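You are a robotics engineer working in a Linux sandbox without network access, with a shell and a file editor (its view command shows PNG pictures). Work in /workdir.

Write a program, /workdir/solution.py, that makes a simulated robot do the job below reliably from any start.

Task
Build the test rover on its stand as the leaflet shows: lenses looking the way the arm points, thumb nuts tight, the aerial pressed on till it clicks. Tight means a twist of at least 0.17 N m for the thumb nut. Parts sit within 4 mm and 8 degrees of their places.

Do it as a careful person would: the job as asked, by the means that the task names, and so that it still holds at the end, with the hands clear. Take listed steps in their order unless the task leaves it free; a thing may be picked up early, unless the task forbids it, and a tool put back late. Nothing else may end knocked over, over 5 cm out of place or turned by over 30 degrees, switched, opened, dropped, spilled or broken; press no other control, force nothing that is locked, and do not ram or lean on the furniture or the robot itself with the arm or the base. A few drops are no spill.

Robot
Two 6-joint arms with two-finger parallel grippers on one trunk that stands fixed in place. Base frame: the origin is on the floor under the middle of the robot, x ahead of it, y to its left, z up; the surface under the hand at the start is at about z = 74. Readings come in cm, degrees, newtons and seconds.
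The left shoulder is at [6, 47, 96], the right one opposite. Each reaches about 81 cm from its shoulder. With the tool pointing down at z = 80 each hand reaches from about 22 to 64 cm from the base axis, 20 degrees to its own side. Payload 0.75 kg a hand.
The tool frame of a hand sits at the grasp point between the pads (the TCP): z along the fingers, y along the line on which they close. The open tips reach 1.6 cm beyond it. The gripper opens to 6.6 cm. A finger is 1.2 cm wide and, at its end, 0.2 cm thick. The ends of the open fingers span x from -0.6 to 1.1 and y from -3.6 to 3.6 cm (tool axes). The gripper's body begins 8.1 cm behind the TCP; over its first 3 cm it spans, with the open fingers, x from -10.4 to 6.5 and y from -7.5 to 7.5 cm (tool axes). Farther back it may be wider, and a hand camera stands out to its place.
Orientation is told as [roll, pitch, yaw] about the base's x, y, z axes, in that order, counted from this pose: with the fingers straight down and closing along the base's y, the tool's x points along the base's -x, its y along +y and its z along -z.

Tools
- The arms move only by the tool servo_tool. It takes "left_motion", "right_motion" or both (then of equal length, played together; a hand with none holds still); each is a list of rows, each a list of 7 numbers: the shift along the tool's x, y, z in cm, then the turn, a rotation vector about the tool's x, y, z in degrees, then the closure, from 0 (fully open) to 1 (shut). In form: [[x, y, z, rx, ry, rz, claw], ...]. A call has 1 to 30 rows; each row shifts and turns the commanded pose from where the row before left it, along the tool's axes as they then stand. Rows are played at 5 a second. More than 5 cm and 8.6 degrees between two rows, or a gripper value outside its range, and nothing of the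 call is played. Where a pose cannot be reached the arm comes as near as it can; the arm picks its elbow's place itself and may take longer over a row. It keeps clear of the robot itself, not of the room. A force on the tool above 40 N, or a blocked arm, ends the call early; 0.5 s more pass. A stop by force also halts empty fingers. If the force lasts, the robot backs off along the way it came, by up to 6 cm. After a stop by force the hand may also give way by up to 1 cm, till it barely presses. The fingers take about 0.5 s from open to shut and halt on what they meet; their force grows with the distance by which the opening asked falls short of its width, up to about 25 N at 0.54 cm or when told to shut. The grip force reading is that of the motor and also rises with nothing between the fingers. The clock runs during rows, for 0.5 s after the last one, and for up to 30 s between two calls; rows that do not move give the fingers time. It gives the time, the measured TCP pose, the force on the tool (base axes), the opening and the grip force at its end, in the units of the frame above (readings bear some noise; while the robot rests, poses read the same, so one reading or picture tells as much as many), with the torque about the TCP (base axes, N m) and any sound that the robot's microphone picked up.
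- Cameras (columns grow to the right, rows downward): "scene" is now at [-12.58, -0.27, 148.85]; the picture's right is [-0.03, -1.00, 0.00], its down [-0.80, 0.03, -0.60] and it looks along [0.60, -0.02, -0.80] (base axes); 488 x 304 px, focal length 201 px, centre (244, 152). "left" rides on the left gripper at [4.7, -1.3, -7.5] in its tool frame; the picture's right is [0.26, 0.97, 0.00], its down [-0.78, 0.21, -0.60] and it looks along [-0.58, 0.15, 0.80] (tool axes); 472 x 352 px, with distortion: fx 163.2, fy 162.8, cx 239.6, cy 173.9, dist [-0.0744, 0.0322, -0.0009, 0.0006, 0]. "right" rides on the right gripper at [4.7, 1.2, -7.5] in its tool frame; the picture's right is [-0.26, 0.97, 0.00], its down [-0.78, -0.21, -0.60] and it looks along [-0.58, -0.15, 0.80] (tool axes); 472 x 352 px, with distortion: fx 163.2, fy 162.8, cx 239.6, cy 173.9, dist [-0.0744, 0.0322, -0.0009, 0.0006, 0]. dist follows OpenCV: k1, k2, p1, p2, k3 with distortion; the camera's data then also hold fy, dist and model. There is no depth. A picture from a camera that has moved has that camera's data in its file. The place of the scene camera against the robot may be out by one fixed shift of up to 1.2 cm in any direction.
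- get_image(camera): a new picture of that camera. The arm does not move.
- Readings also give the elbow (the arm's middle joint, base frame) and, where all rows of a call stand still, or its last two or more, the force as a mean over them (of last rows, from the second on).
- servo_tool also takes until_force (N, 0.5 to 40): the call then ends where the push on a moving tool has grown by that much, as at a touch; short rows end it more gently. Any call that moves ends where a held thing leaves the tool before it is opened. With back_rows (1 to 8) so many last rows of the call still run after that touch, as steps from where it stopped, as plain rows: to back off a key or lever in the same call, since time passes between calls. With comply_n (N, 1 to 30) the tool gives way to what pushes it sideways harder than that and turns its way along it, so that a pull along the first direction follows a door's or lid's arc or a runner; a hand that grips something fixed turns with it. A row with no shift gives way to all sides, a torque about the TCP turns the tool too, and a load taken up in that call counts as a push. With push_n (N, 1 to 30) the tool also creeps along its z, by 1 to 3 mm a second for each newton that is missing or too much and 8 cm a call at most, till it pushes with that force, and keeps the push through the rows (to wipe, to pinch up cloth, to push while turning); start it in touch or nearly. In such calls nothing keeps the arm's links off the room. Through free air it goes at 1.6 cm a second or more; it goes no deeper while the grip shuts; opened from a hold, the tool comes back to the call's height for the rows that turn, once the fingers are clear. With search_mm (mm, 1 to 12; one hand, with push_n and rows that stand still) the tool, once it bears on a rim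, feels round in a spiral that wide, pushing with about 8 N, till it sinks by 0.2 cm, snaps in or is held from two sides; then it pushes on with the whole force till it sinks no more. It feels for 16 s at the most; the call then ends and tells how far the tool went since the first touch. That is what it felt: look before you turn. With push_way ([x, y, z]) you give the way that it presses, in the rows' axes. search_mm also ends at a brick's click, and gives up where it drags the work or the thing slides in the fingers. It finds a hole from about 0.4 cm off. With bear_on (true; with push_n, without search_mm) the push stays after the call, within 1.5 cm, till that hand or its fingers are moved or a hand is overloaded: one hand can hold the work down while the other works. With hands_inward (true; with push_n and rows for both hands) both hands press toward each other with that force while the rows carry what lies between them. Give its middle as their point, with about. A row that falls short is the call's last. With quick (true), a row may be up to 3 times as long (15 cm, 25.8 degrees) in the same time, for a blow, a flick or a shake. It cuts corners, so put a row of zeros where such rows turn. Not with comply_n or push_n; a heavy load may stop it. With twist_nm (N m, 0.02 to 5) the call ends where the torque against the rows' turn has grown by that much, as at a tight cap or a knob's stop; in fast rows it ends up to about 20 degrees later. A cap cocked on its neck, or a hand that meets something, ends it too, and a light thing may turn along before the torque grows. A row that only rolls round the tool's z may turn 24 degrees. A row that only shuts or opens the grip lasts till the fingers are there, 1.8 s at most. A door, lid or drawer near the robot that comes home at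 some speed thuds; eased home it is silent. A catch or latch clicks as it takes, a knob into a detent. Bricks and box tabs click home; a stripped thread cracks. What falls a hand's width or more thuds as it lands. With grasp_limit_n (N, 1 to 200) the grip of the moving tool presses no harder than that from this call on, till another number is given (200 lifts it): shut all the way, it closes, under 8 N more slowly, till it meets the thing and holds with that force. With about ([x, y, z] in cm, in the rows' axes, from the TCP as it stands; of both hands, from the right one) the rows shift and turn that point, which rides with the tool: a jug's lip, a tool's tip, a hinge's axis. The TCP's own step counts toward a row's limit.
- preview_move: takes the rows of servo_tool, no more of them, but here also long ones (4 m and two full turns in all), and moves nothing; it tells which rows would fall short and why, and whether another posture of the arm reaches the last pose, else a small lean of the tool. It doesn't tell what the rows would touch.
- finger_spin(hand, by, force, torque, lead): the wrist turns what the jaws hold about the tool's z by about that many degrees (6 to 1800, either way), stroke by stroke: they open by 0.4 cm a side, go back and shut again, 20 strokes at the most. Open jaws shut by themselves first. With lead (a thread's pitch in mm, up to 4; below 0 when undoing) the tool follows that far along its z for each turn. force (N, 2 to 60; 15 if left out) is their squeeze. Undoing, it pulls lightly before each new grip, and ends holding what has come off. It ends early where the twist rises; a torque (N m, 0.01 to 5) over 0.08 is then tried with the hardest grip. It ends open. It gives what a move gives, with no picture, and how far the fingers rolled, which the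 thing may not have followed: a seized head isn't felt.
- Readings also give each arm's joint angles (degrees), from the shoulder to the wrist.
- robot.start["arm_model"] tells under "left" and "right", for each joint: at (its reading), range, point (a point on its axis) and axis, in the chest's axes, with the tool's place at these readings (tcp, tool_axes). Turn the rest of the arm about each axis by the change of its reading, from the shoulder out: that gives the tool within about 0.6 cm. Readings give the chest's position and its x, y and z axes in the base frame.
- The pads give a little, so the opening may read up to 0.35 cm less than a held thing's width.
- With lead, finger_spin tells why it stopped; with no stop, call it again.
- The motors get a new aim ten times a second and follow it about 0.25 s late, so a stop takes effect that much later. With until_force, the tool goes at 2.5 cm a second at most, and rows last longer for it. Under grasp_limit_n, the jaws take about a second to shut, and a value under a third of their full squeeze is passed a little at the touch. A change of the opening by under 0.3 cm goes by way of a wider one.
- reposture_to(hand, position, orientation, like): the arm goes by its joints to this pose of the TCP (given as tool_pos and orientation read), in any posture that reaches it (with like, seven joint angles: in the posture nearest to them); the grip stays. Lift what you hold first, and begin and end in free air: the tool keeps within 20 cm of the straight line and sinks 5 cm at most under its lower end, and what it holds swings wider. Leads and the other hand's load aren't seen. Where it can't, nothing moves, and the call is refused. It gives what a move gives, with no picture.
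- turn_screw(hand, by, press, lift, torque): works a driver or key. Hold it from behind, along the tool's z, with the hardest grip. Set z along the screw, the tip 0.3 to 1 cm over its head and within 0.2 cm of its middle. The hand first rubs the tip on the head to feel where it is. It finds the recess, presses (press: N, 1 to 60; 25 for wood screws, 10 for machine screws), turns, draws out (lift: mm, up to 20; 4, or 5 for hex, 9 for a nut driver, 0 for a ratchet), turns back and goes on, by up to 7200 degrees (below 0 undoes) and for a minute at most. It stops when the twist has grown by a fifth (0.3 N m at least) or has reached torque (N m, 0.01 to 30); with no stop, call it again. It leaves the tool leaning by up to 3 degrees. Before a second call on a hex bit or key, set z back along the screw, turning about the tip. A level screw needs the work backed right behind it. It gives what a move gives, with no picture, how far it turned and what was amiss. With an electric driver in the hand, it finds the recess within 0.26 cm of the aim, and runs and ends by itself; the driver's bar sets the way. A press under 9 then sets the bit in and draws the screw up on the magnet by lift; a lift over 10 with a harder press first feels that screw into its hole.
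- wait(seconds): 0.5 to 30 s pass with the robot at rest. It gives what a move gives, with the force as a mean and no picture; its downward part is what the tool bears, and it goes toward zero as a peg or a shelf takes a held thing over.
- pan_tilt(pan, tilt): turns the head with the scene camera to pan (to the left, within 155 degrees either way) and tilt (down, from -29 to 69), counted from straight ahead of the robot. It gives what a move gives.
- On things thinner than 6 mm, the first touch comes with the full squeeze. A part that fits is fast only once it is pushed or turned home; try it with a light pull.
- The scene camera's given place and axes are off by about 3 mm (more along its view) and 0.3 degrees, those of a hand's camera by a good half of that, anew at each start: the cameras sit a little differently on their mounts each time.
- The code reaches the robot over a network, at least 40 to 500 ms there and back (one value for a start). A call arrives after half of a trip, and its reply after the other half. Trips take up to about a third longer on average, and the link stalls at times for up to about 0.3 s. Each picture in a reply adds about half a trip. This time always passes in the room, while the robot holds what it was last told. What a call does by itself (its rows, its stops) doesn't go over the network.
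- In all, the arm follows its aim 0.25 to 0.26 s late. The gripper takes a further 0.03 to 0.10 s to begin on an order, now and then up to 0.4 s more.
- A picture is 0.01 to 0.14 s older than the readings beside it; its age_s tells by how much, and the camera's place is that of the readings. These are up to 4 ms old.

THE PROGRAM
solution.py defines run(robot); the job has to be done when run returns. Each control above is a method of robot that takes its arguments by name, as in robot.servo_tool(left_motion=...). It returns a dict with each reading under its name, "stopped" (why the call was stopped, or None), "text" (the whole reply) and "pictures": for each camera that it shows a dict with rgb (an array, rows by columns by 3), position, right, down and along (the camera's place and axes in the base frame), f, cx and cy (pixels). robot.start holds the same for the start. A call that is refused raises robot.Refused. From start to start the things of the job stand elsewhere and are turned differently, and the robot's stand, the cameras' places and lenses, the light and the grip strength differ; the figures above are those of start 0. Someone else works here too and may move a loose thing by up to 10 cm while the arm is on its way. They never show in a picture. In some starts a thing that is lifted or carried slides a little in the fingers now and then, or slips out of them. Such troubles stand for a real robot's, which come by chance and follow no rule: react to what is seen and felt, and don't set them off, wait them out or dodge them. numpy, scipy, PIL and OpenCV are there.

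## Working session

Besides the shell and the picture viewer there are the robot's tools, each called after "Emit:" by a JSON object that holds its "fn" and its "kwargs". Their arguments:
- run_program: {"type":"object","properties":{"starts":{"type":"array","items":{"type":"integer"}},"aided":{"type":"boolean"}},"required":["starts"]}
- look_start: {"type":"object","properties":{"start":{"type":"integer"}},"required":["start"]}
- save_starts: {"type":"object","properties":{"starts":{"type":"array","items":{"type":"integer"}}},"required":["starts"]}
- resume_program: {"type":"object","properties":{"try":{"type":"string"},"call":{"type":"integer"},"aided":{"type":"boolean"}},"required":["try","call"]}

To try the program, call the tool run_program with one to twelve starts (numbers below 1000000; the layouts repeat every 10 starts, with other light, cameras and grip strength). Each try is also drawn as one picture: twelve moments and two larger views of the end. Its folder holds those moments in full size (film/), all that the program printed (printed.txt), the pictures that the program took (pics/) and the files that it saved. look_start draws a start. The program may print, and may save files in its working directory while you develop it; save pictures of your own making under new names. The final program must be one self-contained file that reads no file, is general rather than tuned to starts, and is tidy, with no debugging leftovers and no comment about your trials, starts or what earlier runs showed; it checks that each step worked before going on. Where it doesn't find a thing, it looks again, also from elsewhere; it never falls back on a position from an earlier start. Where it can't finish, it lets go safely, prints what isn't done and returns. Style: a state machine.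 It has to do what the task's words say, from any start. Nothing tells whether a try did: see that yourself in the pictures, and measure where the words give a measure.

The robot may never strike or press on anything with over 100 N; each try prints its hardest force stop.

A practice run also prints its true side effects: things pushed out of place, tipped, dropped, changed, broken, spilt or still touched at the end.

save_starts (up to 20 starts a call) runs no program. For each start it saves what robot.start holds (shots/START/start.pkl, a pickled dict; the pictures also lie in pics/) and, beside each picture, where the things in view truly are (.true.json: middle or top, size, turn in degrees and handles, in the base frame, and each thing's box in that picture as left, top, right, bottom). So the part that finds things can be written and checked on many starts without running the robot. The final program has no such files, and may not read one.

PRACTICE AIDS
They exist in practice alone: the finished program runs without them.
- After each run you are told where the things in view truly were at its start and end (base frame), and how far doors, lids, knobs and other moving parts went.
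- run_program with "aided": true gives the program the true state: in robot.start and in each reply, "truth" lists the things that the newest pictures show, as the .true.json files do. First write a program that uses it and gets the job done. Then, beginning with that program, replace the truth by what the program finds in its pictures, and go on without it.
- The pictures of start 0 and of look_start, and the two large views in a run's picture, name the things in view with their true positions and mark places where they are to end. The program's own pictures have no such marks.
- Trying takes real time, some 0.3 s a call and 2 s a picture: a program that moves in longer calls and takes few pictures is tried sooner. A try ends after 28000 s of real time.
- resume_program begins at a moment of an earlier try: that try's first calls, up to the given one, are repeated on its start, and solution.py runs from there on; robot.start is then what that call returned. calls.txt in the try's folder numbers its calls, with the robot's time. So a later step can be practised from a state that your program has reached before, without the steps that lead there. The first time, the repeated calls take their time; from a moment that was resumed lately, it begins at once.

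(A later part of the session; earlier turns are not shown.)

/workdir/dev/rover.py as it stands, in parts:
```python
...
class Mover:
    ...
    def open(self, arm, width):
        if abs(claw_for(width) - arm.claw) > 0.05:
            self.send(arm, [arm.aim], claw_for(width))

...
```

```bash
cd /workdir; cat src/60_world.py; cat src/75_move.py
```

```text
# ---------------------------------------------------------------- what the robot believes

RESTING = spread((0.4, 0.4, 2), (0.15, 0.15, 0.07))
PER_PICTURE = spread(0.15, 0.015)
NUDGED = spread((0.3, 0.3, 0.7), (0.1, 0.1, 0.02))
SHOVED = spread((0.01, 0.01, 2), (0.6, 0.6, 0.01))


class World:
    """The poses of the parts and the errors of the arms, with their joint doubt (a Kalman filter)."""

    # What is tried where a picture fits badly: more doubt of the arm, a shove of the stand or of the mat; its price.
    SURPRISES = ((0, 0, 0, 0), (0.05, 0, 0, 0.06), (0, 1, 0, 0.07), (0, 0, 1, 0.12), (0.3, 0, 0, 0.14),
                 (0.02, 0, 6, 0.17), (1, 0, 0, 0.18))

    def __init__(self, arms, base):
        self.fixed = [Body(model.__name__, Shape(model()), np.eye(4))
                      for model in (table_model, stand_model, rack_model, holders_model)]
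        self.stand, self.arms, self.parts, self.beyond = self.fixed[1], arms, [], []
        self.slots, self.doubt = {}, np.zeros((0, 0))
        self.place(base)
        self.restart(self.stand, SHOVED / 400)
        for arm in arms:
            self.restart(arm, arm.DOUBT)

    def place(self, base):
        """Takes this for the pose of the robot's base on the bench."""
        self.beyond = [Body("beyond", Shape([solid], 5), np.eye(4)) for solid in keep_out(base)]
        for arm in self.arms:
            arm.root = base @ arm.shoulder

    def restart(self, thing, doubt):
        """Gives a thing a doubt that is not bound up with that of others."""
        if thing not in self.slots:
            self.slots[thing] = slice(len(self.doubt), len(self.doubt) + len(doubt))
            self.doubt = block_diag(self.doubt, doubt)
        slot = self.slots[thing]
        self.doubt[slot], self.doubt[:, slot] = 0, 0
        self.doubt[slot, slot] = doubt

    def add(self, part, doubt):
        self.parts.append(part)
        self.restart(part, doubt)

    def remove(self, part):
        gone = self.slots.pop(part)
        self.parts.remove(part)
        self.doubt = np.delete(np.delete(self.doubt, gone, 0), gone, 1)
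        for thing, slot in self.slots.items():
            if slot.start > gone.start:
                self.slots[thing] = slice(slot.start - 6, slot.stop - 6)

    def lacks(self, kind):
        return sum(job.kind is kind for step in LEAFLET for job in step) - sum(part.kind is kind for part in self.parts)

    @property
    def missing(self):
        return sum(map(len, LEAFLET)) - len(self.parts)

    @property
    def fitted(self):
        return sorted((part for part in self.parts if part.job), key=lambda part: part.kind is not CHASSIS)

    @property
    def loose(self):
        return [part for part in self.parts if not part.job]

    def open_steps(self):
        done = [part.job for part in self.fitted if part.fast]
        return list(filter(None, ([job for job in step if job not in done] for step in LEAFLET)))

    def open_jobs(self, kind=None):
        return [job for step in self.open_steps() for job in step if kind in (None, job.kind)]

    def seat(self, job):
        """The pose that a job's part is to have."""
        if job is None:
            return self.stand.pose
        under = next((other for step in LEAFLET for other in step if other.kind is job.onto), None)
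        base = self.seat(under)
        for poses in (part.pose @ part.kind.twins for part in self.fitted if part.job == under):
            base = poses[angle_between(poses, base).argmin()]
        return base @ shift(job.x, job.y, job.z) @ turn(EZ, job.yaw)

    def nearest_seat(self, job, pose):
        seats = self.seat(job) @ job.kind.twins
        if job.kind.round:
            local = inverse(seats[0]) @ pose
            return seats[0] @ turn(EZ, np.degrees(np.arctan2(local[1, 0], local[0, 0])))
        return seats[angle_between(seats, pose).argmin()]

    def sits(self, part, job):
        seat = self.nearest_seat(job, part.pose)
        off = (part.pose - seat)[:3, 3]
        off[2] -= np.clip(off[2], -0.2, 0 if part.fast and part.kind is NUT else part.kind.proud)
        return norm(off) < 0.3 and angle_between(part.pose, seat) < 6.5

    def ghost(self, job):
        return Part(job.kind, self.seat(job))

    def ghosts_before(self, kind):
        """What has yet to go onto the rover before it is this kind's turn."""
        steps = itertools.takewhile(lambda step: all(job.kind is not kind for job in step), self.open_steps())
        return [self.ghost(job) for step in steps for job in step]

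    def together(self, bodies, doubt, pivot=None):
        """The joint doubt that comes of one motion of all these bodies or arms."""
        gearing, pivot = np.zeros((len(self.doubt), 6)), bodies[0].centre if pivot is None else pivot
        for body in bodies:
            rows = gearing[self.slots[body]]
            rows, centre = (rows[12:18], body.root[:3, 3]) if body in self.arms else (rows, body.centre)
            rows[:], rows[3:, :3] = np.eye(6), skew(pivot - centre)
        return gearing @ doubt @ gearing.T

    def loosen(self, bodies, doubt, pivot=None):
        if bodies:
            self.doubt += self.together(bodies, doubt, pivot)

    def nudge(self, share=1.0):
        """Allows for a touch on the rover. The mast has play in its socket."""
        self.loosen(self.fitted, share * NUDGED)
        for part in self.fitted:
            if part.kind is MAST:
                self.loosen([part], spread((1.2, 1.2, 1), 0.01), part.pose[:3, 3] + EZ)

    def holder(self, part):
        return next((arm for arm in self.arms if part and arm.part is part), None)

    def other(self, arm):
        return self.arms[arm is self.arms[0]]

    def obstacles(self, *without):
        return self.fixed + self.beyond + [part for part in self.parts if part not in without]

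    def room(self, arm, joints, enough, other_at=None):
        """The least gap round an arm and its load, for each set of joint angles."""
        other, (centres, radii) = self.other(arm), arm.balls(joints, True)
        others, sizes = other.balls(other.joints if other_at is None else other_at)
        sizes += other_at is not None
        gaps = clearance(self.obstacles(arm.part), centres, radii, enough)
        for n in np.flatnonzero(cdist(centres[:, 0], others).min(1) < 35):
            gaps[n] = min(gaps[n], (cdist(centres[n], others) - sizes - radii[:, None]).min())
        return gaps

    def follow_hands(self):
        for arm in self.arms:
            if arm.part:
                arm.part.pose = arm.tool @ inverse(arm.grip)

    def forget_drift(self, arm):
        kept = np.exp(-0.02 - abs(arm.joints - arm.seen_at).max() / 60)
        slot = slice(self.slots[arm].stop - 6, self.slots[arm].stop)
        arm.errors[-1] *= kept
        self.doubt[slot] *= kept
        self.doubt[:, slot] *= kept
        self.doubt[slot, slot] += (1 - kept ** 2) * arm.DRIFT
        arm.seen_at = arm.joints

    def view_from(self, arm, picture):
        arm.read_picture(picture)
        for each in self.arms:
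            self.forget_drift(each)
        self.follow_hands()
        _, tool, camera = arm.frames(arm.joints)
        view, other = View(picture, camera), self.other(arm)
        view.hide_balls(*other.balls(other.joints))
        view.hide_fingers(inverse(tool) @ camera, arm.width)
        return view

    def observe(self, arm, view):
        """Learns from a hand's picture. Gives its contour, or None where it fits nowhere."""
        first = Contour(view, self.fixed + self.parts, (), 1, 6)
        parts = [body for body, count in zip(first.bodies, np.bincount(first.owner))
                 if count > 8 and body in self.slots]
        gearing = np.zeros((6 + 6 * len(parts), len(self.doubt)))
        gearing[:6, self.slots[arm]] = arm.sway(2, view.centre)
        for rows, part in zip(gearing[6:].reshape(-1, 6, len(self.doubt)), parts):
            holder = self.holder(part)
            rows[:, self.slots[part]] = np.kron(np.eye(2), holder.tool[:3, :3] if holder else np.eye(3))
            if holder:
                rows[:, self.slots[holder]] = holder.sway(1, part.centre)
        tries = []
        for extra, stand, mat, price in self.SURPRISES:
            doubt = (self.doubt + self.together([self.stand] + self.fitted, stand * SHOVED)
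                     + self.together(self.arms, mat * SHOVED, np.zeros(3)))
            doubt[self.slots[arm], self.slots[arm]] += extra * arm.DOUBT
            before = gearing @ doubt @ gearing.T + np.kron(np.eye(1 + len(parts)), PER_PICTURE)
            fit = Fit([view] + parts, before)
            contour = fit.run(first)
            tries.append((contour.backing()[0] - price, view.pose, doubt, before, fit, contour))
            fit.undo()
            if tries[-1][0] > 0.65 - price / 3:
                break
        backing, pose, doubt, before, fit, contour = max(tries, key=lambda found: found[0])
        if backing < 0.48:
            return tries[0][-1] if tries[0][0] > 0.4 else None
        gain = doubt @ gearing.T @ fit.stiffness
        doubt -= gain @ (before - fit.doubt) @ gain.T
        view.pose, self.doubt = pose, (doubt + doubt.T) / 2
        self.correct(gain @ fit.twists)
        for part in parts:
            backing, count = contour.backing(part)
            if count > 20 and part is not self.stand:
                part.misses = part.misses + (backing < 0.35) if backing < 0.55 else 0
        return contour

    def correct(self, change):
        for part in [self.stand] + self.parts:
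            holder, twist = self.holder(part), change[self.slots[part]]
            if holder:
                holder.grip = holder.grip @ inverse(screw(twist, carry(inverse(holder.grip), part.shape.middle)))
            else:
                part.pose = screw(twist, part.centre) @ part.pose
        for arm in self.arms:
            arm.errors += change[self.slots[arm]].reshape(5, 6)
        self.follow_hands()


# ---------------------------------------------------------------- moving


class Stopped(Trouble):
    """The robot has ended a motion early."""


def claw_for(width):
    return float(np.clip(0.988 - width / 6.76, 0, 1))


def straight(arm, start, end):
    """Joint angles along the straight way between two poses of the tool."""
    twists = np.outer(np.linspace(0, 1, 10), twist_between(start, end, start[:3, 3]))
    path = arm.solve(screw(twists, start[:3, 3]) @ start)
    if abs(np.diff(path, axis=0)).max() > 25:
        raise Trouble("out of reach")
    return path


class Mover:
    """The robot's controls, in terms of true poses on the bench."""

    def __init__(self, robot, world):
        self.robot, self.world, self.reply, self.clicked = robot, world, None, False

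    def call(self, arm, control, **arguments):
        self.reply = getattr(self.robot, control)(**arguments)
        text = self.reply["text"]
        for sound in re.findall("snap|click|pop", " ".join(re.findall("heard:.*", text))):
            self.clicked = sound != "pop"
        for each in self.world.arms:
            each.read(self.reply)
        self.world.follow_hands()
        if self.reply["stopped"] or "stopped in row" in text or "out of reach" in text:
            arm.aim, arm.strays = arm.joints, np.inf
            if arm.part and "left the tool" in text:
                arm.part.misses, arm.part = 2, None
            raise Stopped(self.reply["stopped"] or "the arm fell short")

    def aim_at(self, arm, aim):
        """Gives the joints this very aim. Rows are relative, and let it stray a little with each call."""
        aim = np.clip(aim, *JOINT_ENDS)
        tool = arm.shoulder @ links(aim)[2]
        angles = Rotation.from_matrix(tool[:3, :3] * (-1, 1, -1)).as_euler("xyz", degrees=True)
        try:
            self.call(arm, "reposture_to", hand=arm.side, position=tool[:3, 3].tolist(), orientation=angles.tolist(),
                      like=np.insert(aim * arm.mirror, 2, 0).tolist())
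            arm.aim, arm.strays = aim, 0
        except self.robot.Refused:
            DEV_SAY("REFUSED", aim, __import__("sys").exc_info()[1])  # DEV
            if arm.part and not self.world.other(arm).parked:
                self.park(self.world.other(arm))
                self.aim_at(arm, aim)
            else:
                self.send(arm, [aim])

    def step(self, arm, tool):
        """A short and exact motion. A joint that goes on the same way keeps the lag that friction has given it."""
        change = arm.solve(tool) - arm.joints
        if abs(change).max() > 35 or abs(np.clip(change, *JOINT_ENDS - arm.joints) - change).max() > 1:
            raise Trouble("out of reach")
        before = np.zeros(6) if arm.strays else arm.heading
        arm.heading = np.where(abs(change) > 0.04, np.sign(change), before)
        onward = (arm.heading == before) & (before != 0)
        self.aim_at(arm, np.where(onward, arm.aim + change, arm.aim_for(arm.joints + change, arm.heading)))

    def approach(self, arm, tools):
        """Steps through poses, each step making up for the error of the one before."""
        for tool in tools[:-1]:
            self.step(arm, tool)
        for allowed in (0.45, 0.55, 0.7):
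            self.step(arm, tools[-1])
            if norm((arm.tool - tools[-1])[:3, 3]) < allowed:
                return
        raise Trouble("something is in the way")

    def draw(self, arm, height):
        """Pulls a held part straight up out of its hole, shaking it where it binds."""
        start, lag = arm.tool, 0
        self.relax(arm)
        for _ in range(16):
            before = (arm.tool - start)[2, 3]
            if before > height:
                return
            self.step(arm, shift(z=before + 0.7) @ start)
            lag = max(lag + before + 0.55 - (arm.tool - start)[2, 3], 0)
            if lag > 0.6:
                self.wiggle(arm)
                self.relax(arm)
                lag = 0
        raise Trouble("it is stuck")

    def send(self, arm, aims, claws=None, **options):
        """Takes the arm's aim through these joint angles, a row for each."""
        aims, rows = np.vstack([arm.aim, np.clip(aims, *JOINT_ENDS)]), []
        claws = np.broadcast_to(arm.claw if claws is None else claws, len(aims) - 1)
        poses, longest = links(aims)[2], 2.95 if options.get("quick") else 0.98
        for step, claw in zip(inverse(poses[:-1]) @ poses[1:], claws):
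            twist = twist_between(np.eye(4), step, np.zeros(3))
            count = 1 + int(max(norm(twist[3:]) / 5, np.degrees(norm(twist[:3])) / 8.6) / longest)
            rows += [np.r_[twist[3:] @ rotation_by(twist[:3] * n / count) / count, np.degrees(twist[:3]) / count,
                           claw].tolist() for n in range(count)]
        arm.aim, arm.claw, arm.strays = aims[-1], claws[-1], arm.strays + 1
        for first in range(0, len(rows), 30):
            self.call(arm, "servo_tool", **{arm.side + "_motion": rows[first:first + 30]}, **options)

    def trace(self, arm, paths, pace=1.0, **options):
        """Follows paths of joint angles one after the other, easing into and out of each."""
        joints = [arm.joints[None]]
        for path, pace in zip(paths, np.broadcast_to(pace, len(paths))):
            poses = links(path)[2]
            lengths = np.r_[0, np.maximum(norm(np.diff(poses[:, :3, 3], axis=0), axis=1) / 4,
                                          angle_between(poses[1:], poses[:-1]) / 8).cumsum()] / pace
            speeds = np.ones(int(lengths[-1]) + 2)
            speeds[[0, -1]] = 0.4
            marks = speeds.cumsum() * lengths[-1] / speeds.sum()
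            joints.append(np.transpose([np.interp(marks, lengths, column) for column in path.T]))
        joints = np.vstack(joints)
        changes = joints[1:] - joints[np.maximum(np.arange(len(joints) - 1) - 1, 0)]
        changes[-1] = joints[-1] - paths[-1][len(paths[-1]) // 2]
        self.send(arm, arm.aim_for(joints[1:], changes), **options)

    def travel(self, arm, joints):
        if arm.strays > 12:
            self.relax(arm)
        stops = [arm.joints] + free_path(self.world, arm, np.clip(joints, *JOINT_ENDS))
        self.trace(arm, [np.linspace(a, b, 20) for a, b in zip(stops, stops[1:])])

    def slide(self, arm, tool, pace=0.3):
        """Moves the tool along a straight line."""
        self.trace(arm, [straight(arm, arm.tool, tool)], pace)

    def relax(self, arm):
        """Aims at where the arm is, so that it pushes on nothing."""
        arm.heading = np.zeros(6)
        self.aim_at(arm, arm.aim_for(arm.joints, 0))

    def press(self, arm, point, newtons):
        """Leans straight down on a point with this much more force."""
        torques = -newtons / 100 * np.degrees(arm.sway(1, point)[5, :6])
        self.aim_at(arm, arm.aim + torques / STIFFNESS)

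    def wiggle(self, arm, radius=0.7, turns=3):
        """Lets the wrist lead the tool round in a spiral, out and back in."""
        angles = np.arange(1, 6 * turns + 1) * np.pi / 3
        sizes = np.degrees(radius / HAND) * np.sin(angles / turns / 2) ** 2
        swing = np.zeros((len(angles), 6))
        swing[:, 3] = sizes * np.cos(angles) / max(np.sin(np.radians(arm.joints[4])), 0.4)
        swing[:, 4] = sizes * np.sin(angles)
        swing[:, 5] = 2 * sizes * np.sin(1.5 * angles)
        self.send(arm, arm.aim + swing)

    def open(self, arm, width):
        if abs(claw_for(width) - arm.claw) > 0.05:
            self.send(arm, [arm.aim], claw_for(width))

    def park(self, arm):
        if not arm.parked:
            self.travel(arm, np.r_[PARKED[:5], arm.joints[5]])

    def withdraw(self, arm):
        """Takes a hand that is among things the way that clears them best."""
        if not arm.part and arm.claw > 0.95:
            self.open(arm, arm.width + PLAY)
        if self.world.room(arm, arm.joints[None], 3)[0] < 1.5:
            back = -arm.tool[:3, 2]
            ways = unit([EZ, back, EZ + back] if arm.part else [back, EZ + back, EZ])
            paths = np.clip(arm.solve(frame(position=ways[:, None] * np.c_[:6]) @ arm.tool), *JOINT_ENDS)
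            gaps = np.array([self.world.room(arm, path[1:], 3) for path in paths])
            merits = gaps.mean(1) + 4 * np.minimum(gaps.min(1), 0.2) - abs(paths - arm.joints).max((1, 2)) / 100
            self.trace(arm, [paths[np.argmax(merits - (0, 0.2, 0.4))]], 0.3)

    def look(self, arm):
        picture = self.robot.get_image(camera=arm.side)["pictures"][arm.side]
        return self.world.observe(arm, self.world.view_from(arm, picture))


class Descent:
    """The way of a held part down into a place. A seat on the rover may move with each picture.

    It keeps the odds of where the hole truly is, which fall wherever the part has met the rim.
    """

    OFFSETS = np.mgrid[-12:13, -12:13].reshape(2, -1).T / 20
    CATCHES = np.exp(-(cdist(OFFSETS, OFFSETS) / 0.13) ** 4)

    def __init__(self, mover, arm, pose):
        self.mover, self.world, self.arm, self.part, self.pose = mover, mover.world, arm, arm.part, pose
        kind = self.part.kind
        self.job = next((job for job in self.world.open_jobs(kind) if self.world.sits(Part(kind, pose), job)), None)
        self.depth = kind.depth if self.job or kind.at_home(pose) else 0
        self.odds = np.exp(-(norm(self.OFFSETS, axis=1) / 0.2) ** 1.5)
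        self.likeliest, self.touches = self.odds.argmax(), []
        self.lag, self.under_way = 0, False

    @property
    def target(self):
        return shift(z=self.part.kind.proud) @ self.world.nearest_seat(self.job, self.pose) if self.job else self.pose

    @property
    def height(self):
        return (self.part.pose - self.target)[2, 3]

    @property
    def give(self):
        """How far the aim may run on past a touch, before the push would turn the part in the fingers."""
        tool = self.arm.tool
        lever = abs(np.cross((self.part.pose - tool)[:3, 3], EZ) @ tool[:3, 1])
        return np.clip(1.2 / (lever + 0.1), 0.3, 0.9)

    def tool_at(self, height):
        return shift(*self.OFFSETS[self.likeliest], height) @ self.target @ self.arm.grip

    def sink(self, floor, give):
        """Steps down to a height, or till something holds the part back by `give`.

        The soft arm slips sideways where it is held back, so the next step leans against that.
        """
        gearing, held_back = self.arm.sway(1, self.part.pose[:3, 3])[3:, :6], 0
        slip = gearing / STIFFNESS @ gearing[2]
        for _ in range(70):
            before = self.height
            if before < floor or self.lag > give:
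                break
            stride = 0.28 if -0.6 < before - self.depth < 0.5 else 0.42
            free = self.lag < 0.15 and before > self.depth - 0.05
            self.mover.step(self.arm, self.tool_at(before - stride) if free
                            else shift(*-held_back * slip[:2] / slip[2], -stride) @ self.arm.tool)
            held_back = max(stride - (before - self.height), -self.lag) * self.under_way
            self.lag, self.under_way = self.lag + held_back, True
            if self.lag > 0.15:
                self.touches.append((self.part.pose - self.target)[:2, 3])
            elif free:
                self.lag /= 2

    def ease(self, tool):
        """Takes the push off by going to this pose."""
        self.mover.relax(self.arm)
        self.mover.step(self.arm, tool)
        self.lag, self.under_way = 0, False

    def missed(self):
        now = (self.part.pose - self.target)[:2, 3]
        spots = [now + touch - self.touches[-1] for touch in self.touches] + [now]
        self.odds *= 1 - 0.8 * self.CATCHES[cdist(spots, self.OFFSETS).argmin(1)].max(0)
        self.odds *= 1 - 0.3 * self.CATCHES[self.likeliest]
        self.likeliest, self.touches = (self.odds @ self.CATCHES).argmax(), []
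        self.ease(shift(z=max(self.depth - self.height, 0) + 1.2) @ self.arm.tool)
```

```bash
cd /workdir; grep -n "get_image" runs/048_start208/calls.txt | sed -n '100,115p;178,190p' | cut -c1-150; ls runs/048_start208/pics/*.png | sed -n '105,118p;183,192p'; ls runs/048_start209/pics/*.png | sed -n '255,270p'; grep -n "get_image" runs/048_start209/calls.txt | sed -n '254,266p' | cut -c1-150
```

```text
332:332 566.4 s get_image
337:337 571.3 s get_image
338:338 571.8 s get_image
343:343 580.6 s get_image
347:347 592.5 s get_image
350:350 595.3 s get_image
360:360 607.9 s get_image
367:367 620.2 s get_image
369:369 623.4 s get_image
371:371 628.7 s get_image
373:373 634.8 s get_image
375:375 637.7 s get_image
377:377 646.6 s get_image
380:380 659.8 s get_image
383:383 662.6 s get_image
393:393 675.4 s get_image
597:597 983.7 s get_image
599:599 988.5 s get_image
601:601 994.7 s get_image
603:603 997.3 s get_image
605:605 1004.2 s get_image
607:607 1009.5 s get_image
609:609 1012.5 s get_image
612:612 1020.7 s get_image
614:614 1028.8 s get_image
617:617 1036.1 s get_image
runs/048_start208/pics/378_left.png
runs/048_start208/pics/383_right.png
runs/048_start208/pics/388_left.png
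runs/048_start208/pics/391_left.png
runs/048_start208/pics/401_left.png
runs/048_start208/pics/409_left.png
runs/048_start208/pics/411_left.png
runs/048_start208/pics/413_left.png
runs/048_start208/pics/415_left.png
runs/048_start208/pics/417_left.png
runs/048_start208/pics/419_left.png
runs/048_start208/pics/423_left.png
runs/048_start208/pics/426_left.png
runs/048_start208/pics/436_left.png
runs/048_start208/pics/652_left.png
runs/048_start208/pics/654_left.png
runs/048_start208/pics/656_left.png
runs/048_start208/pics/658_left.png
runs/048_start208/pics/660_left.png
runs/048_start208/pics/663_left.png
runs/048_start208/pics/665_left.png
runs/048_start208/pics/668_right.png
runs/048_start209/pics/732_left.png
runs/048_start209/pics/737_right.png
runs/048_start209/pics/740_right.png
runs/048_start209/pics/742_right.png
runs/048_start209/pics/744_right.png
runs/048_start209/pics/746_right.png
runs/048_start209/pics/748_right.png
runs/048_start209/pics/750_right.png
runs/048_start209/pics/752_right.png
runs/048_start209/pics/754_right.png
runs/048_start209/pics/758_right.png
runs/048_start209/pics/761_right.png
runs/048_start209/pics/767_right.png
runs/048_start209/pics/769_right.png
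runs/048_start209/pics/775_right.png
runs/048_start209/pics/776_left.png
999:999 1398.7 s get_image
1004:1004 1406.1 s get_image
1008:1008 1415.4 s get_image
1203:1203 1711.6 s get_image
1206:1206 1717.0 s get_image
1209:1209 1720.0 s get_image
1211:1211 1722.5 s get_image
1213:1213 1724.7 s get_image
1215:1215 1726.8 s get_image
1217:1217 1734.4 s get_image
1219:1219 1742.4 s get_image
1221:1221 1744.7 s get_image
1223:1223 1750.4 s get_image
```

```bash
cd /workdir; sed -n 345,380p runs/048_start208/calls.txt | cut -c1-220; python3 - <<'E'
from PIL import Image
fs=['391_left','401_left','409_left','411_left','415_left','419_left','660_left','663_left','665_left']
W=Image.new('RGB',(472*3,352*3))
for i,f in enumerate(fs): W.paste(Image.open(f'runs/048_start208/pics/{f}.png'),(472*(i%3),352*(i//3)))
W.save('tmp/m208.png')
E
ls runs/048_start209/pics/*.png | sed -n '258,300p' | tr '\n' ' '
```

```text
345 588.5 s servo_tool
346 592.2 s servo_tool
347 592.5 s get_image
348 593.9 s reposture_to
349 595.0 s reposture_to
350 595.3 s get_image
351 596.7 s reposture_to
352 597.7 s reposture_to
353 598.8 s reposture_to
354 600.8 s servo_tool
355 601.9 s reposture_to
356 603.1 s reposture_to
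357 604.1 s reposture_to
358 605.2 s reposture_to
359 607.6 s servo_tool
360 607.9 s get_image
361 609.9 s servo_tool
362 611.1 s servo_tool
363 613.2 s servo_tool
364 614.3 s reposture_to
365 618.7 s servo_tool
366 619.9 s servo_tool
367 620.2 s get_image
368 623.0 s servo_tool
369 623.4 s get_image
370 628.4 s servo_tool
371 628.7 s get_image
372 634.5 s servo_tool
373 634.8 s get_image
374 637.3 s servo_tool
375 637.7 s get_image
376 646.3 s servo_tool
377 646.6 s get_image
378 652.6 s servo_tool
379 659.5 s servo_tool
380 659.8 s get_image
runs/048_start209/pics/742_right.png runs/048_start209/pics/744_right.png runs/048_start209/pics/746_right.png runs/048_start209/pics/748_right.png runs/048_start209/pics/750_right.png runs/048_start209/pics/752_right.png runs/048_start209/pics/754_right.png runs/048_start209/pics/758_right.png runs/048_start209/pics/761_right.png runs/048_start209/pics/767_right.png runs/048_start209/pics/769_right.png runs/048_start209/pics/775_right.png runs/048_start209/pics/776_left.png runs/048_start209/pics/785_right.png runs/048_start209/pics/786_left.png runs/048_start209/pics/792_right.png runs/048_start209/pics/793_left.png runs/048_start209/pics/798_right.png runs/048_start209/pics/802_left.png runs/048_start209/pics/804_left.png runs/048_start209/pics/807_left.png runs/048_start209/pics/810_left.png runs/048_start209/pics/816_left.png runs/048_start209/pics/819_left.png runs/048_start209/pics/822_left.png runs/048_start209/pics/832_left.png runs/048_start209/pics/836_right.png runs/048_start209/pics/839_right.png runs/048_start209/pics/845_right.png runs/048_start209/pics/847_right.png runs/048_start209/pics/853_right.png runs/048_start209/pics/854_left.png runs/048_start209/pics/865_right.png runs/048_start209/pics/866_left.png runs/048_start209/pics/870_right.png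 runs/048_start209/pics/871_left.png runs/048_start209/pics/876_right.png runs/048_start209/pics/881_right.png 
```

View /workdir/tmp/m208.png

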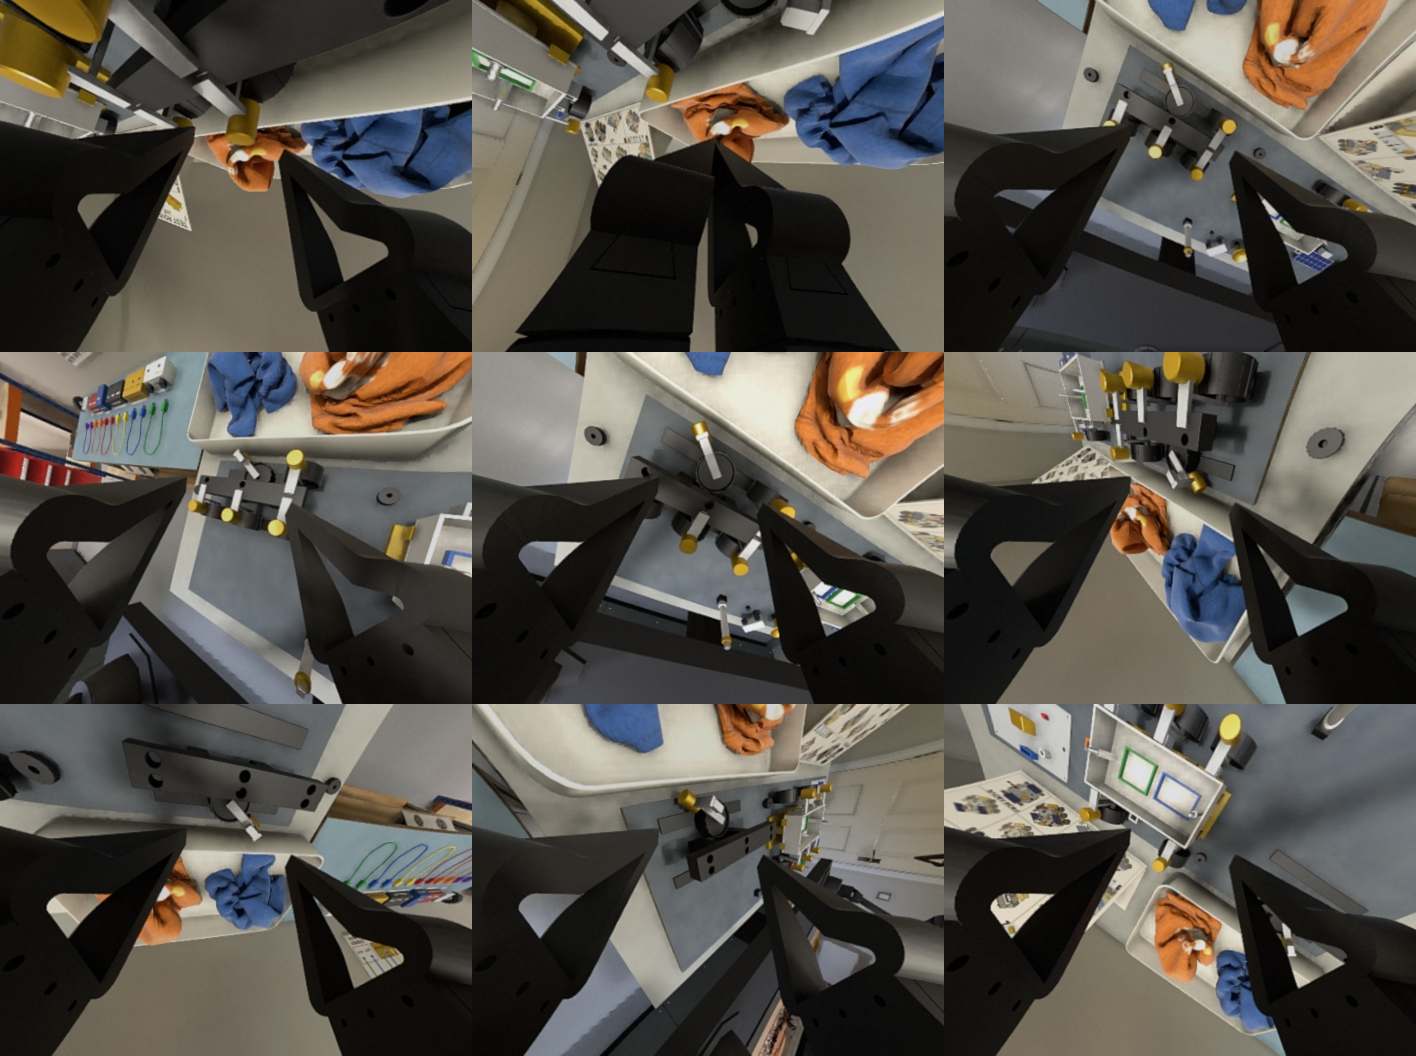

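```bash
cd /workdir; cat src/30_models.py; cat dev/ck.py; cat src/50_arm.py
```

```text
# ---------------------------------------------------------------- models of the bench and the parts

MAT_HEIGHT = 75
MAT_SPAN = np.array([(-22, -46.5), (12, 45.5)])
TABLE_SPAN = np.array([(-27.5, -53), (19, 56)])
STAND_AT = (-0.44, -0.48)
SIDES = (-1, 1)


def table_model():
    return (box(TABLE, (-26.5, 60), 60, (-4, -1)) + box(BROWN, *MAT_SPAN.T, (-1, -0.1))
            + box(MAT, *MAT_SPAN.T, (-0.1, 0)))


def stand_model():
    top = 4.46
    guide = (box(YELLOW, 0.85, (0, 0.33), (top - 0.33, top + 0.46))
             + put(shift(0, 0, top + 0.35) @ turn(EX, -23.04), box(YELLOW, 0.95, (0, 0.10), (0, 0.79))))
    solids = box(YELLOW, 4.46, 10.95, (0, 1.05)) + box(YELLOW, 5.50, 9.21, (top - 0.27, top))
    for half_turn, side in itertools.product((0, 180), (-1, 1)):
        solids += put(turn(EZ, half_turn) @ shift(side * 3.20, 10.14),
                      guide + box(YELLOW, 0.83, (-1, 0), (top - 0.30, top)))
        solids += put(turn(EZ, half_turn + 90) @ shift(side * 3.88, 5.13), guide)
    for side in (-1, 1):
        solids += at(0, side * 6.01, rod(METAL, 1.21, (1, top - 1 / 10)))
    return at(*STAND_AT, solids)


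def rack_model():
    top = 8.12
    solids = box(BLACK, 1.58, 9.95, (5.99, top))
    for side in (-1, 1):
        solids += at(0, side * 3.98, box(BLACK, 1.15, 1.16, (0, 7)))
        solids += at(side * 4.68, 0, box(BLACK, 1.10, 9.46, (0, 0.41)))
    return at(4, 32, solids)


def holders_model():
    solids = (at(-17, 16, walls(BLACK, 0.93, 0.93, 0.33, (0, 1.52)))
              + at(-16.98, 8.02, box(BLACK, 0.40, 0.41, (0, 0.96)))
              + at(-16.99, -0.98, rod(BLACK, 0.79, (0, 1.17)))
              + at(-16.98, -13.99, walls(BLACK, 0.84, 0.84, 0.30, (0, 3.13))))
    slot = at(-5.28, 0, walls(BLACK, 0.64, 1.51, 0.30, (0, 1.63)))
    return solids + at(0, -49 / 2, slot) + at(0, -39, slot)


def chassis_model():
    rim, floor = 4.47, 0.42
    solids = walls(WHITE, 10, 5, 0.34, (0.1, rim)) + box(WHITE, 9.8, 4.8, (0, floor))
    solids += at(-4, 0, walls(BLUE, 3.45, 2.15, 0.3, (floor, 1.12)))
    solids += at(3.8, 0, walls(GREEN, 2.95, 2.45, 0.3, (floor, 1.12)))
    solids += at(10.53, 0, walls(ORANGE, 0.82, 0.83, 0.3, (1.8, 3.87)))
    for side in SIDES:
        solids += at(side * 8.6, 0, rod(METAL, 0.49, (floor, 4.44)) + rod(METAL, 0.28, (4, 6.27)))
        for place in (-7.8, 0, 7.8):
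            solids += at(place, side * 5.53, walls(METAL, 0.83, 0.83, 0.31, (1.8, 3.87)))
    return solids


def leg_model():
    hub = shift(0, 0, -4.82) @ turn(EX, 90)
    return (box(METAL, 0.49, 0.49, (-1.99, 0)) + box(METAL, 0.71, (-7 / 2, 0.44), (0, 0.46))
            + at(0, -3.90, rod(GOLD, 1.07, (-0.82, 1.87))) + box(METAL, 0.61, (-2.23, -1.85), (-5.36, 0))
            + put(hub, rod(BLACK, 2.91, (2.54, 5.24)) + rod(METAL, 0.37, (2, 3))))


def battery_model():
    return box(BLUE, 3.09, 1.78, (0, 2.96)) + box(BLACK, 1.2, 1.8, (0.2, 2.98))


def computer_model():
    solids = box(GREEN, 2.58, 2.08, (0, 2.31))
    for fin in range(-7, 8, 2):
        solids += at(fin * 0.31, 0, box(GREEN, 0.13, 1.9, (2, 2.94)))
    return solids


def arm_model():
    return (box(ORANGE, 0.48, 0.48, (-1.91, 0)) + box(ORANGE, 0.7, (-2, 0.43), (0, 0.53))
            + at(0, -2.11, rod(ORANGE, 0.89, (-0.59, 2.24))) + box(ORANGE, 0.45, (-6, -2), (0.82, 1.75))
            + at(0, -6.01, rod(BLACK, 0.87, (-0.52, 2.11)) + rod(METAL, 0.18, (-2.5, 0))))


def deck_model():
    top = 0.38
    solids = (box(METAL, 10, 6.3, (0, top)) + box(GOLD, 1.34, 1.14, (top, 2.52))
              + at(-4.5, 3.02, rod(WHITE, 0.78, (top, 1.72)) + rod(BLACK, 0.44, (top, 1.74)))
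              + at(-4.5, -3.4, rod(RED, 0.38, (top, 1.16)))
              + at(4.68, -3, walls(WHITE, 0.92, 0.92, 0.3, (top, 2.15))))
    for side in SIDES:
        solids += at(0, side * 5, walls(BLUE, 1.52, 0.62, 0.3, (top, 1.76)))
        solids += at(side * 8.6, 0, rod(BLACK, 0.35, (0.1, top + 0.01)))
    return solids


def nut_model():
    return (rod(BLACK, 1.22, (0.6, 1.78)) + rod(SLATE, 1.21, (1.7, 1.79)) + rod(BLACK, 0.8, (0, 0.6))
            + rod(BLACK, 0.3, (1, 1.8)))


def wing_model():
    top = 1 / 2
    solids = (at(0, 0.36, box(WHITE, 1.17, 3 / 10, (-3 / 2, 0))) + box(WHITE, 3 / 2, 1, (0, 3 / 2))
              + at(0, -4, box(NAVY, 6, 3, (0.26, top - 1 / 50)) + box(WHITE, 5.83, 2.82, (top - 1 / 50, top))))
    for x, y in itertools.product(range(-5, 6, 2), (-2, 0, 2)):
        solids += at(x * 0.95, y * 0.92 - 4, box(NAVY, 0.88, 0.85, (top - 1 / 100, top + 1 / 1000)))
    return solids


def mast_model():
    return (peg(WHITE, 0.59, 0.5, (2.2, 0.4, 0)) + rod(WHITE, 0.9, (1.97, 2.58)) + rod(WHITE, 0.7, (2.2, 10))
            + rod(GOLD, 0.89, (9.82, 10.41)) + peg(METAL, 0.43, 0.34, (10, 11.2, 11.6)))


def whip_model():
    return rod(RED, 0.76, (0, 2.05)) + rod(RED, 0.76, (2.05, 2.65), 0.25) + rod(RED, 0.2, (1, 7.95))


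def dish_model():
    return (rod(METAL, 0.34, (0, 0.4), 0.43) + rod(METAL, 0.43, (0.4, 2)) + rod(GOLD, 0.67, (1.46, 3.9))
            + rod(GOLD, 0.84, (3.58, 4.51), 2.48) + rod(GOLD, 2.48, (4.51, 4.61), 2.44) + rod(METAL, 0.28, (4.5, 4.72)))


def head_model():
    solids = box(WHITE, 1.39, 2.68, (1.33, 3.3)) + walls(WHITE, 0.86, 0.86, 0.35, (0, 1.5))
    for side in SIDES:
        solids += put(shift(0, side * 1.7, 2.37) @ turn(EY, 90), rod(BLACK, 0.73, (1, 2.19)))
    return solids


def keep_out(base):
    """The room that the basket, the leaflet and the robot's own platform take."""
    return (box(UNKNOWN, (13.4, 45), (8, 60), (-1, 6.5)) + box(UNKNOWN, (17.5, 45), (8, 60), (-1, 10.5))
            + put(shift(18, 0, -1) @ turn(EY, 26), box(UNKNOWN, (0, 20), (-60, 5), (0, 32)))
            + put(base, box(UNKNOWN, (-10, 18), 60, (70, 85.3))))
from see import *
import harness as H
def ck(r,n):
    n,k=n if isinstance(n,tuple) else (n,'')
    f=sorted(f for f in glob.glob(rundir(r)+'/ck_*_%s*'%k) if int(f.split('ck_')[-1][:4])<=n)[-1]; return H.restore(f)[0]
def near(b,arm,q=None,width=None,k=3):
    c,r=arm.balls(arm.joints if q is None else q,width or arm.width); T=arm.frames(arm.joints if q is None else q)[1]; out=[]
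    for o in b.world.obstacles():
        g=clearance([o],c[:,None],r[:,None],9); i=g.argmin(); out.append((round(float(g[i]),2),o.name,carry(inverse(T),c[i]).round(1).tolist(),carry(inverse(o.pose),c[i]).round(1).tolist()))
    return sorted(out)[:k]
def why(w,p,k=8,pose=None):
    P=Planner(w,p); out=[]; pose=p.pose if pose is None else pose
    for side,arm in enumerate(w.arms):
        c=P.guess(arm,Station(HERE,pose,0))
        for g in np.flatnonzero(np.isfinite(c)):
            T=pose@P.grips[g]@frame(position=np.outer((0,-2,-4,-6),EZ)); gaps=[(round(float(hand_gaps([o],T,min(P.widths[g]+PLAY,6.6)).min()),2),o.name[:8]) for o in P.bodies]
            out.append((min(gaps),arm.side[0],'w',float(P.widths[g]),'tilt %.0f'%np.degrees(np.arccos(-T[0,2,2])),'roll %.2f'%T[0,2,1],P.grips[g][:3,3].round(1).tolist(),'%.1f+%.1f'%(c[g],P.grip_costs[g])))
    for o in sorted(out,reverse=True)[:k]: print('  ',*o)


# ---------------------------------------------------------------- the arms

UPPER_ARM, FOREARM, HAND, ELBOW_SET = 30.59, 30.0, 19.98, 11.25
LOWEST = np.array([-100, -95, 24, -165, 10, -168])
HIGHEST = np.array([100, 69, 150, 165, 121, 168])
JOINT_ENDS = np.array([LOWEST - 5, (174, 69.9, 177, 174, 125.5, 174)])
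PARKED = np.array([0, -25, 100, 0, 100, 0.])
WIDE_OPEN = 6.6
# A joint stays this far behind its aim for friction, and by so much for each N m of weight.
FRICTION = np.array([0.2, 0.65, 0.5, 0.16, 0.25, 0.25])
SAG = np.array([0, -0.17, -0.15, -0.8, -0.65, 0])
# A joint pulls with so many N m for each degree that it is off its aim.
STIFFNESS = np.array([1.2, 3, 3, 0.85, 1, 0.25])


def links(joints):
    """The frames of upper arm, forearm and tool, counted from the shoulder."""
    waist, shoulder, elbow, roll, wrist, spin = np.moveaxis(joints, -1, 0)
    upper = turn(EZ, waist) @ turn(EY, shoulder + ELBOW_SET)
    fore = upper @ shift(z=UPPER_ARM) @ turn(EY, elbow - ELBOW_SET) @ turn(EZ, roll)
    return upper, fore, fore @ shift(z=FOREARM) @ turn(EY, wrist) @ turn(EZ, spin) @ shift(z=HAND)


def joints_for(tool):
    """The joint angles that bring the tool to a pose, or stretch the arm toward it."""
    x, y, z = np.moveaxis(tool[..., :3, 3] - HAND * tool[..., :3, 2], -1, 0)
    span = np.sqrt(x * x + y * y + z * z)
    waist, slant = np.arctan2(y, x), np.arccos(z / span)
    upper, fore = (np.arccos(np.clip((a * a + span * span - b * b) / (2 * a * span), -1, 1))
                   for a, b in ((UPPER_ARM, FOREARM), (FOREARM, UPPER_ARM)))
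    upper, fore = slant - upper - np.radians(ELBOW_SET), slant + fore
    x, y, z = np.moveaxis(tool[..., :3, :3], (-2, -1), (0, 1))
    x, y = np.cos(waist) * x + np.sin(waist) * y, np.cos(waist) * y - np.sin(waist) * x
    x, z = np.cos(fore) * x - np.sin(fore) * z, np.sin(fore) * x + np.cos(fore) * z
    return np.degrees(np.stack([waist, upper, fore - upper, np.arctan2(y[2], x[2]),
                                np.arccos(np.clip(z[2], -1, 1)), np.arctan2(z[1], -z[0])], -1))


def loads(joints):
    """The torques of the arm's own weight on its joints, in N m."""
    waist, shoulder, elbow, roll, wrist, _ = np.radians(np.moveaxis(joints, -1, 0))
    out, up = np.sin(shoulder + elbow), np.cos(shoulder + elbow)
    on_elbow = 3.4 * out + 0.8 * (out * np.cos(wrist) + up * np.sin(wrist) * np.cos(roll))
    return np.stack([0 * waist, on_elbow + 5.7 * np.sin(shoulder + np.radians(ELBOW_SET)), on_elbow,
                     -0.8 * out * np.sin(wrist) * np.sin(roll),
                     0.8 * (up * np.sin(wrist) + out * np.cos(wrist) * np.cos(roll)), 0 * waist], -1)


def strain(joints):
    """A cost that grows toward the ends of the joints' ranges, and is endless beyond them."""
    room = np.minimum(joints - LOWEST, HIGHEST - joints)
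    cost = (np.maximum(1 - room / (10, 8, 24, 60, 15, 25), 0) ** 2).sum(-1)
    return np.where(room.min(-1) > 0, 4 * cost, np.inf)


def finger_balls():
    balls = []
    for z in (1.5, 1.1, 0.6, 0, -0.7, -1.5, -2.5, -3.7, -5.2, -7):
        radius, half = min(0.12 + 0.155 * (1.65 - z), 1.3), min(0.6 + 0.31 * (1.65 - z), 2.85)
        balls += [(0.25 + side * (half - radius), 1.15 * radius, z, 1.15 * radius) for side in (-1, 0, 1)]
    return np.array(balls)


FINGER_BALLS = finger_balls()
HAND_BALLS = np.array(
    [(x, 2.2 * y, -9, 1.2) for x in (-2.1, 1.2) for y in (-3, -2, -1, 1, 2, 3)]
    + [(-0.45, 2.7 * y, -10.6, 2.6) for y in (-2, -1, 1, 2)]
    + [(5.2, y, -9.2, 1.5) for y in (-1.3, 1.3)] + [(-8.3, y, -11.8, 3.1) for y in (-1, 1)]
    + [(-4.6, 0, -12.5, 3), (0, 0, -13.5, 4), (0, 0, -17, 3.8), (0, 0, -20, 3.8)])
FOREARM_BALLS = np.array([(0, 0, z, 3.8) for z in (0, 5, 10, 15, 20, 25)])


def hand_balls(width):
    """Balls (x, y, z, radius) that cover the hand at this opening, in the tool's frame."""
    finger = FINGER_BALLS + (0, width / 2, 0, 0)
    return np.vstack([finger, finger * (1, -1, 1, 1), HAND_BALLS])


def camera_pose(picture):
    axes = np.transpose([picture["right"], picture["down"], picture["along"]])
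    return frame(Rotation.from_matrix(axes).as_matrix(), picture["position"])


class Arm:
    """One arm: its readings, and the errors by which its true pose differs from them.

    The rows of `errors` are the joints' offsets, their give under load, and twists of the arm's
    root, of the camera on its mount and of the tool. The last holds only near the present posture.
    """

    DRIFT = spread(0.35, 0.1)
    DOUBT = block_diag(np.diag([1, 1, 1, 9, 4, 7]), np.diag([1e-6, 0.01, 0.03, 0.5, 0.5, 1e-6]),
                       spread(0.5, 1.1), spread(0.2, 0.17), DRIFT)

    def __init__(self, side, start):
        self.side, self.shoulder = side, shift(6, 47 if side == "left" else -47, 96)
        self.mirror = (-1, 1, 1, -1, 1, -1) if side == "left" else 1
        self.root, self.errors = self.shoulder, np.zeros((5, 6))
        self.read(start)
        self.mount = inverse(self.shoulder @ links(self.joints)[2]) @ camera_pose(start["pictures"][side])
        self.aim, self.claw, self.heading = self.joints, 0.0, np.zeros(6)
        self.seen_at, self.strays = self.joints, np.inf
        self.part = self.grip = None

    def read(self, reply):
        angles = Rotation.from_euler("xyz", reply[self.side + "_orientation"], degrees=True)
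        tool = frame(angles.as_matrix() * (-1, 1, -1), reply[self.side + "_tool_pos"])
        self.joints = joints_for(inverse(self.shoulder) @ tool)
        self.width = reply[self.side + "_gripper_width"]

    def read_picture(self, picture):
        self.joints = joints_for(inverse(self.shoulder) @ camera_pose(picture) @ inverse(self.mount))

    def frames(self, joints, errors=None):
        """The true frames of forearm, tool and camera on the bench."""
        offsets, give, root, mount, drift = np.moveaxis(self.errors if errors is None else errors, -2, 0)
        _, fore, tool = links(joints + offsets + give * loads(joints))
        root = self.root @ screw(root)
        tool = root @ tool @ screw(drift)
        return root @ fore, tool, tool @ self.mount @ screw(mount)

    @property
    def tool(self):
        return self.frames(self.joints)[1]

    @property
    def parked(self):
        return abs(self.joints - PARKED)[:3].max() < 8

    def solve(self, tool):
        """The readings at which the tool truly has this pose on the bench."""
        offsets, give, root, _, drift = self.errors
        joints = joints_for(inverse(self.root @ screw(root)) @ tool @ inverse(screw(drift))) - offsets
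        joints -= give * loads(joints)
        return (joints + 180) % 360 - 180

    def aim_for(self, joints, change):
        """The aim that brings joints, which move by this change, to these angles."""
        return joints + SAG * loads(joints) + FRICTION * np.tanh(change / (0.3 * FRICTION))

    def sway(self, link, pivot):
        """How the tool (1) or the camera (2) twists about a pivot with each of the errors."""
        nudged = self.errors + 1e-5 * np.eye(30).reshape(30, 5, 6)
        motions = self.frames(self.joints, nudged)[link] @ inverse(self.frames(self.joints)[link])
        return np.c_[motions[:, (2, 0, 1), (1, 2, 0)], carry(motions, pivot) - pivot].T / 1e-5

    def slack(self, swing=3, share=1.0):
        """The doubt of a held part's pose, in the tool's axes: it may slide, and swing about the pads."""
        gearing = np.eye(6)
        gearing[3:, :3] = skew((0.3, 0, 0.7) - carry(inverse(self.grip), self.part.shape.middle))
        return gearing @ (share * spread((2, 0, 3), (0.14, 0.07, 0.14)) + spread((0, swing, 0), 0)) @ gearing.T

    def balls(self, joints, laden=False):
        """Centres and radii of balls that cover hand and forearm and, if laden, what the hand holds."""
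        fore, tool, _ = self.frames(joints)
        hand = hand_balls(self.width)
        if laden and self.part:
            hand = np.vstack([hand, np.pad(carry(inverse(self.grip), self.part.shape.hull), ((0, 0), (0, 1)))])
        return (np.concatenate([carry(tool, hand[:, :3]), carry(fore, FOREARM_BALLS[:, :3])], -2),
                np.r_[hand[:, 3], FOREARM_BALLS[:, 3]])
```

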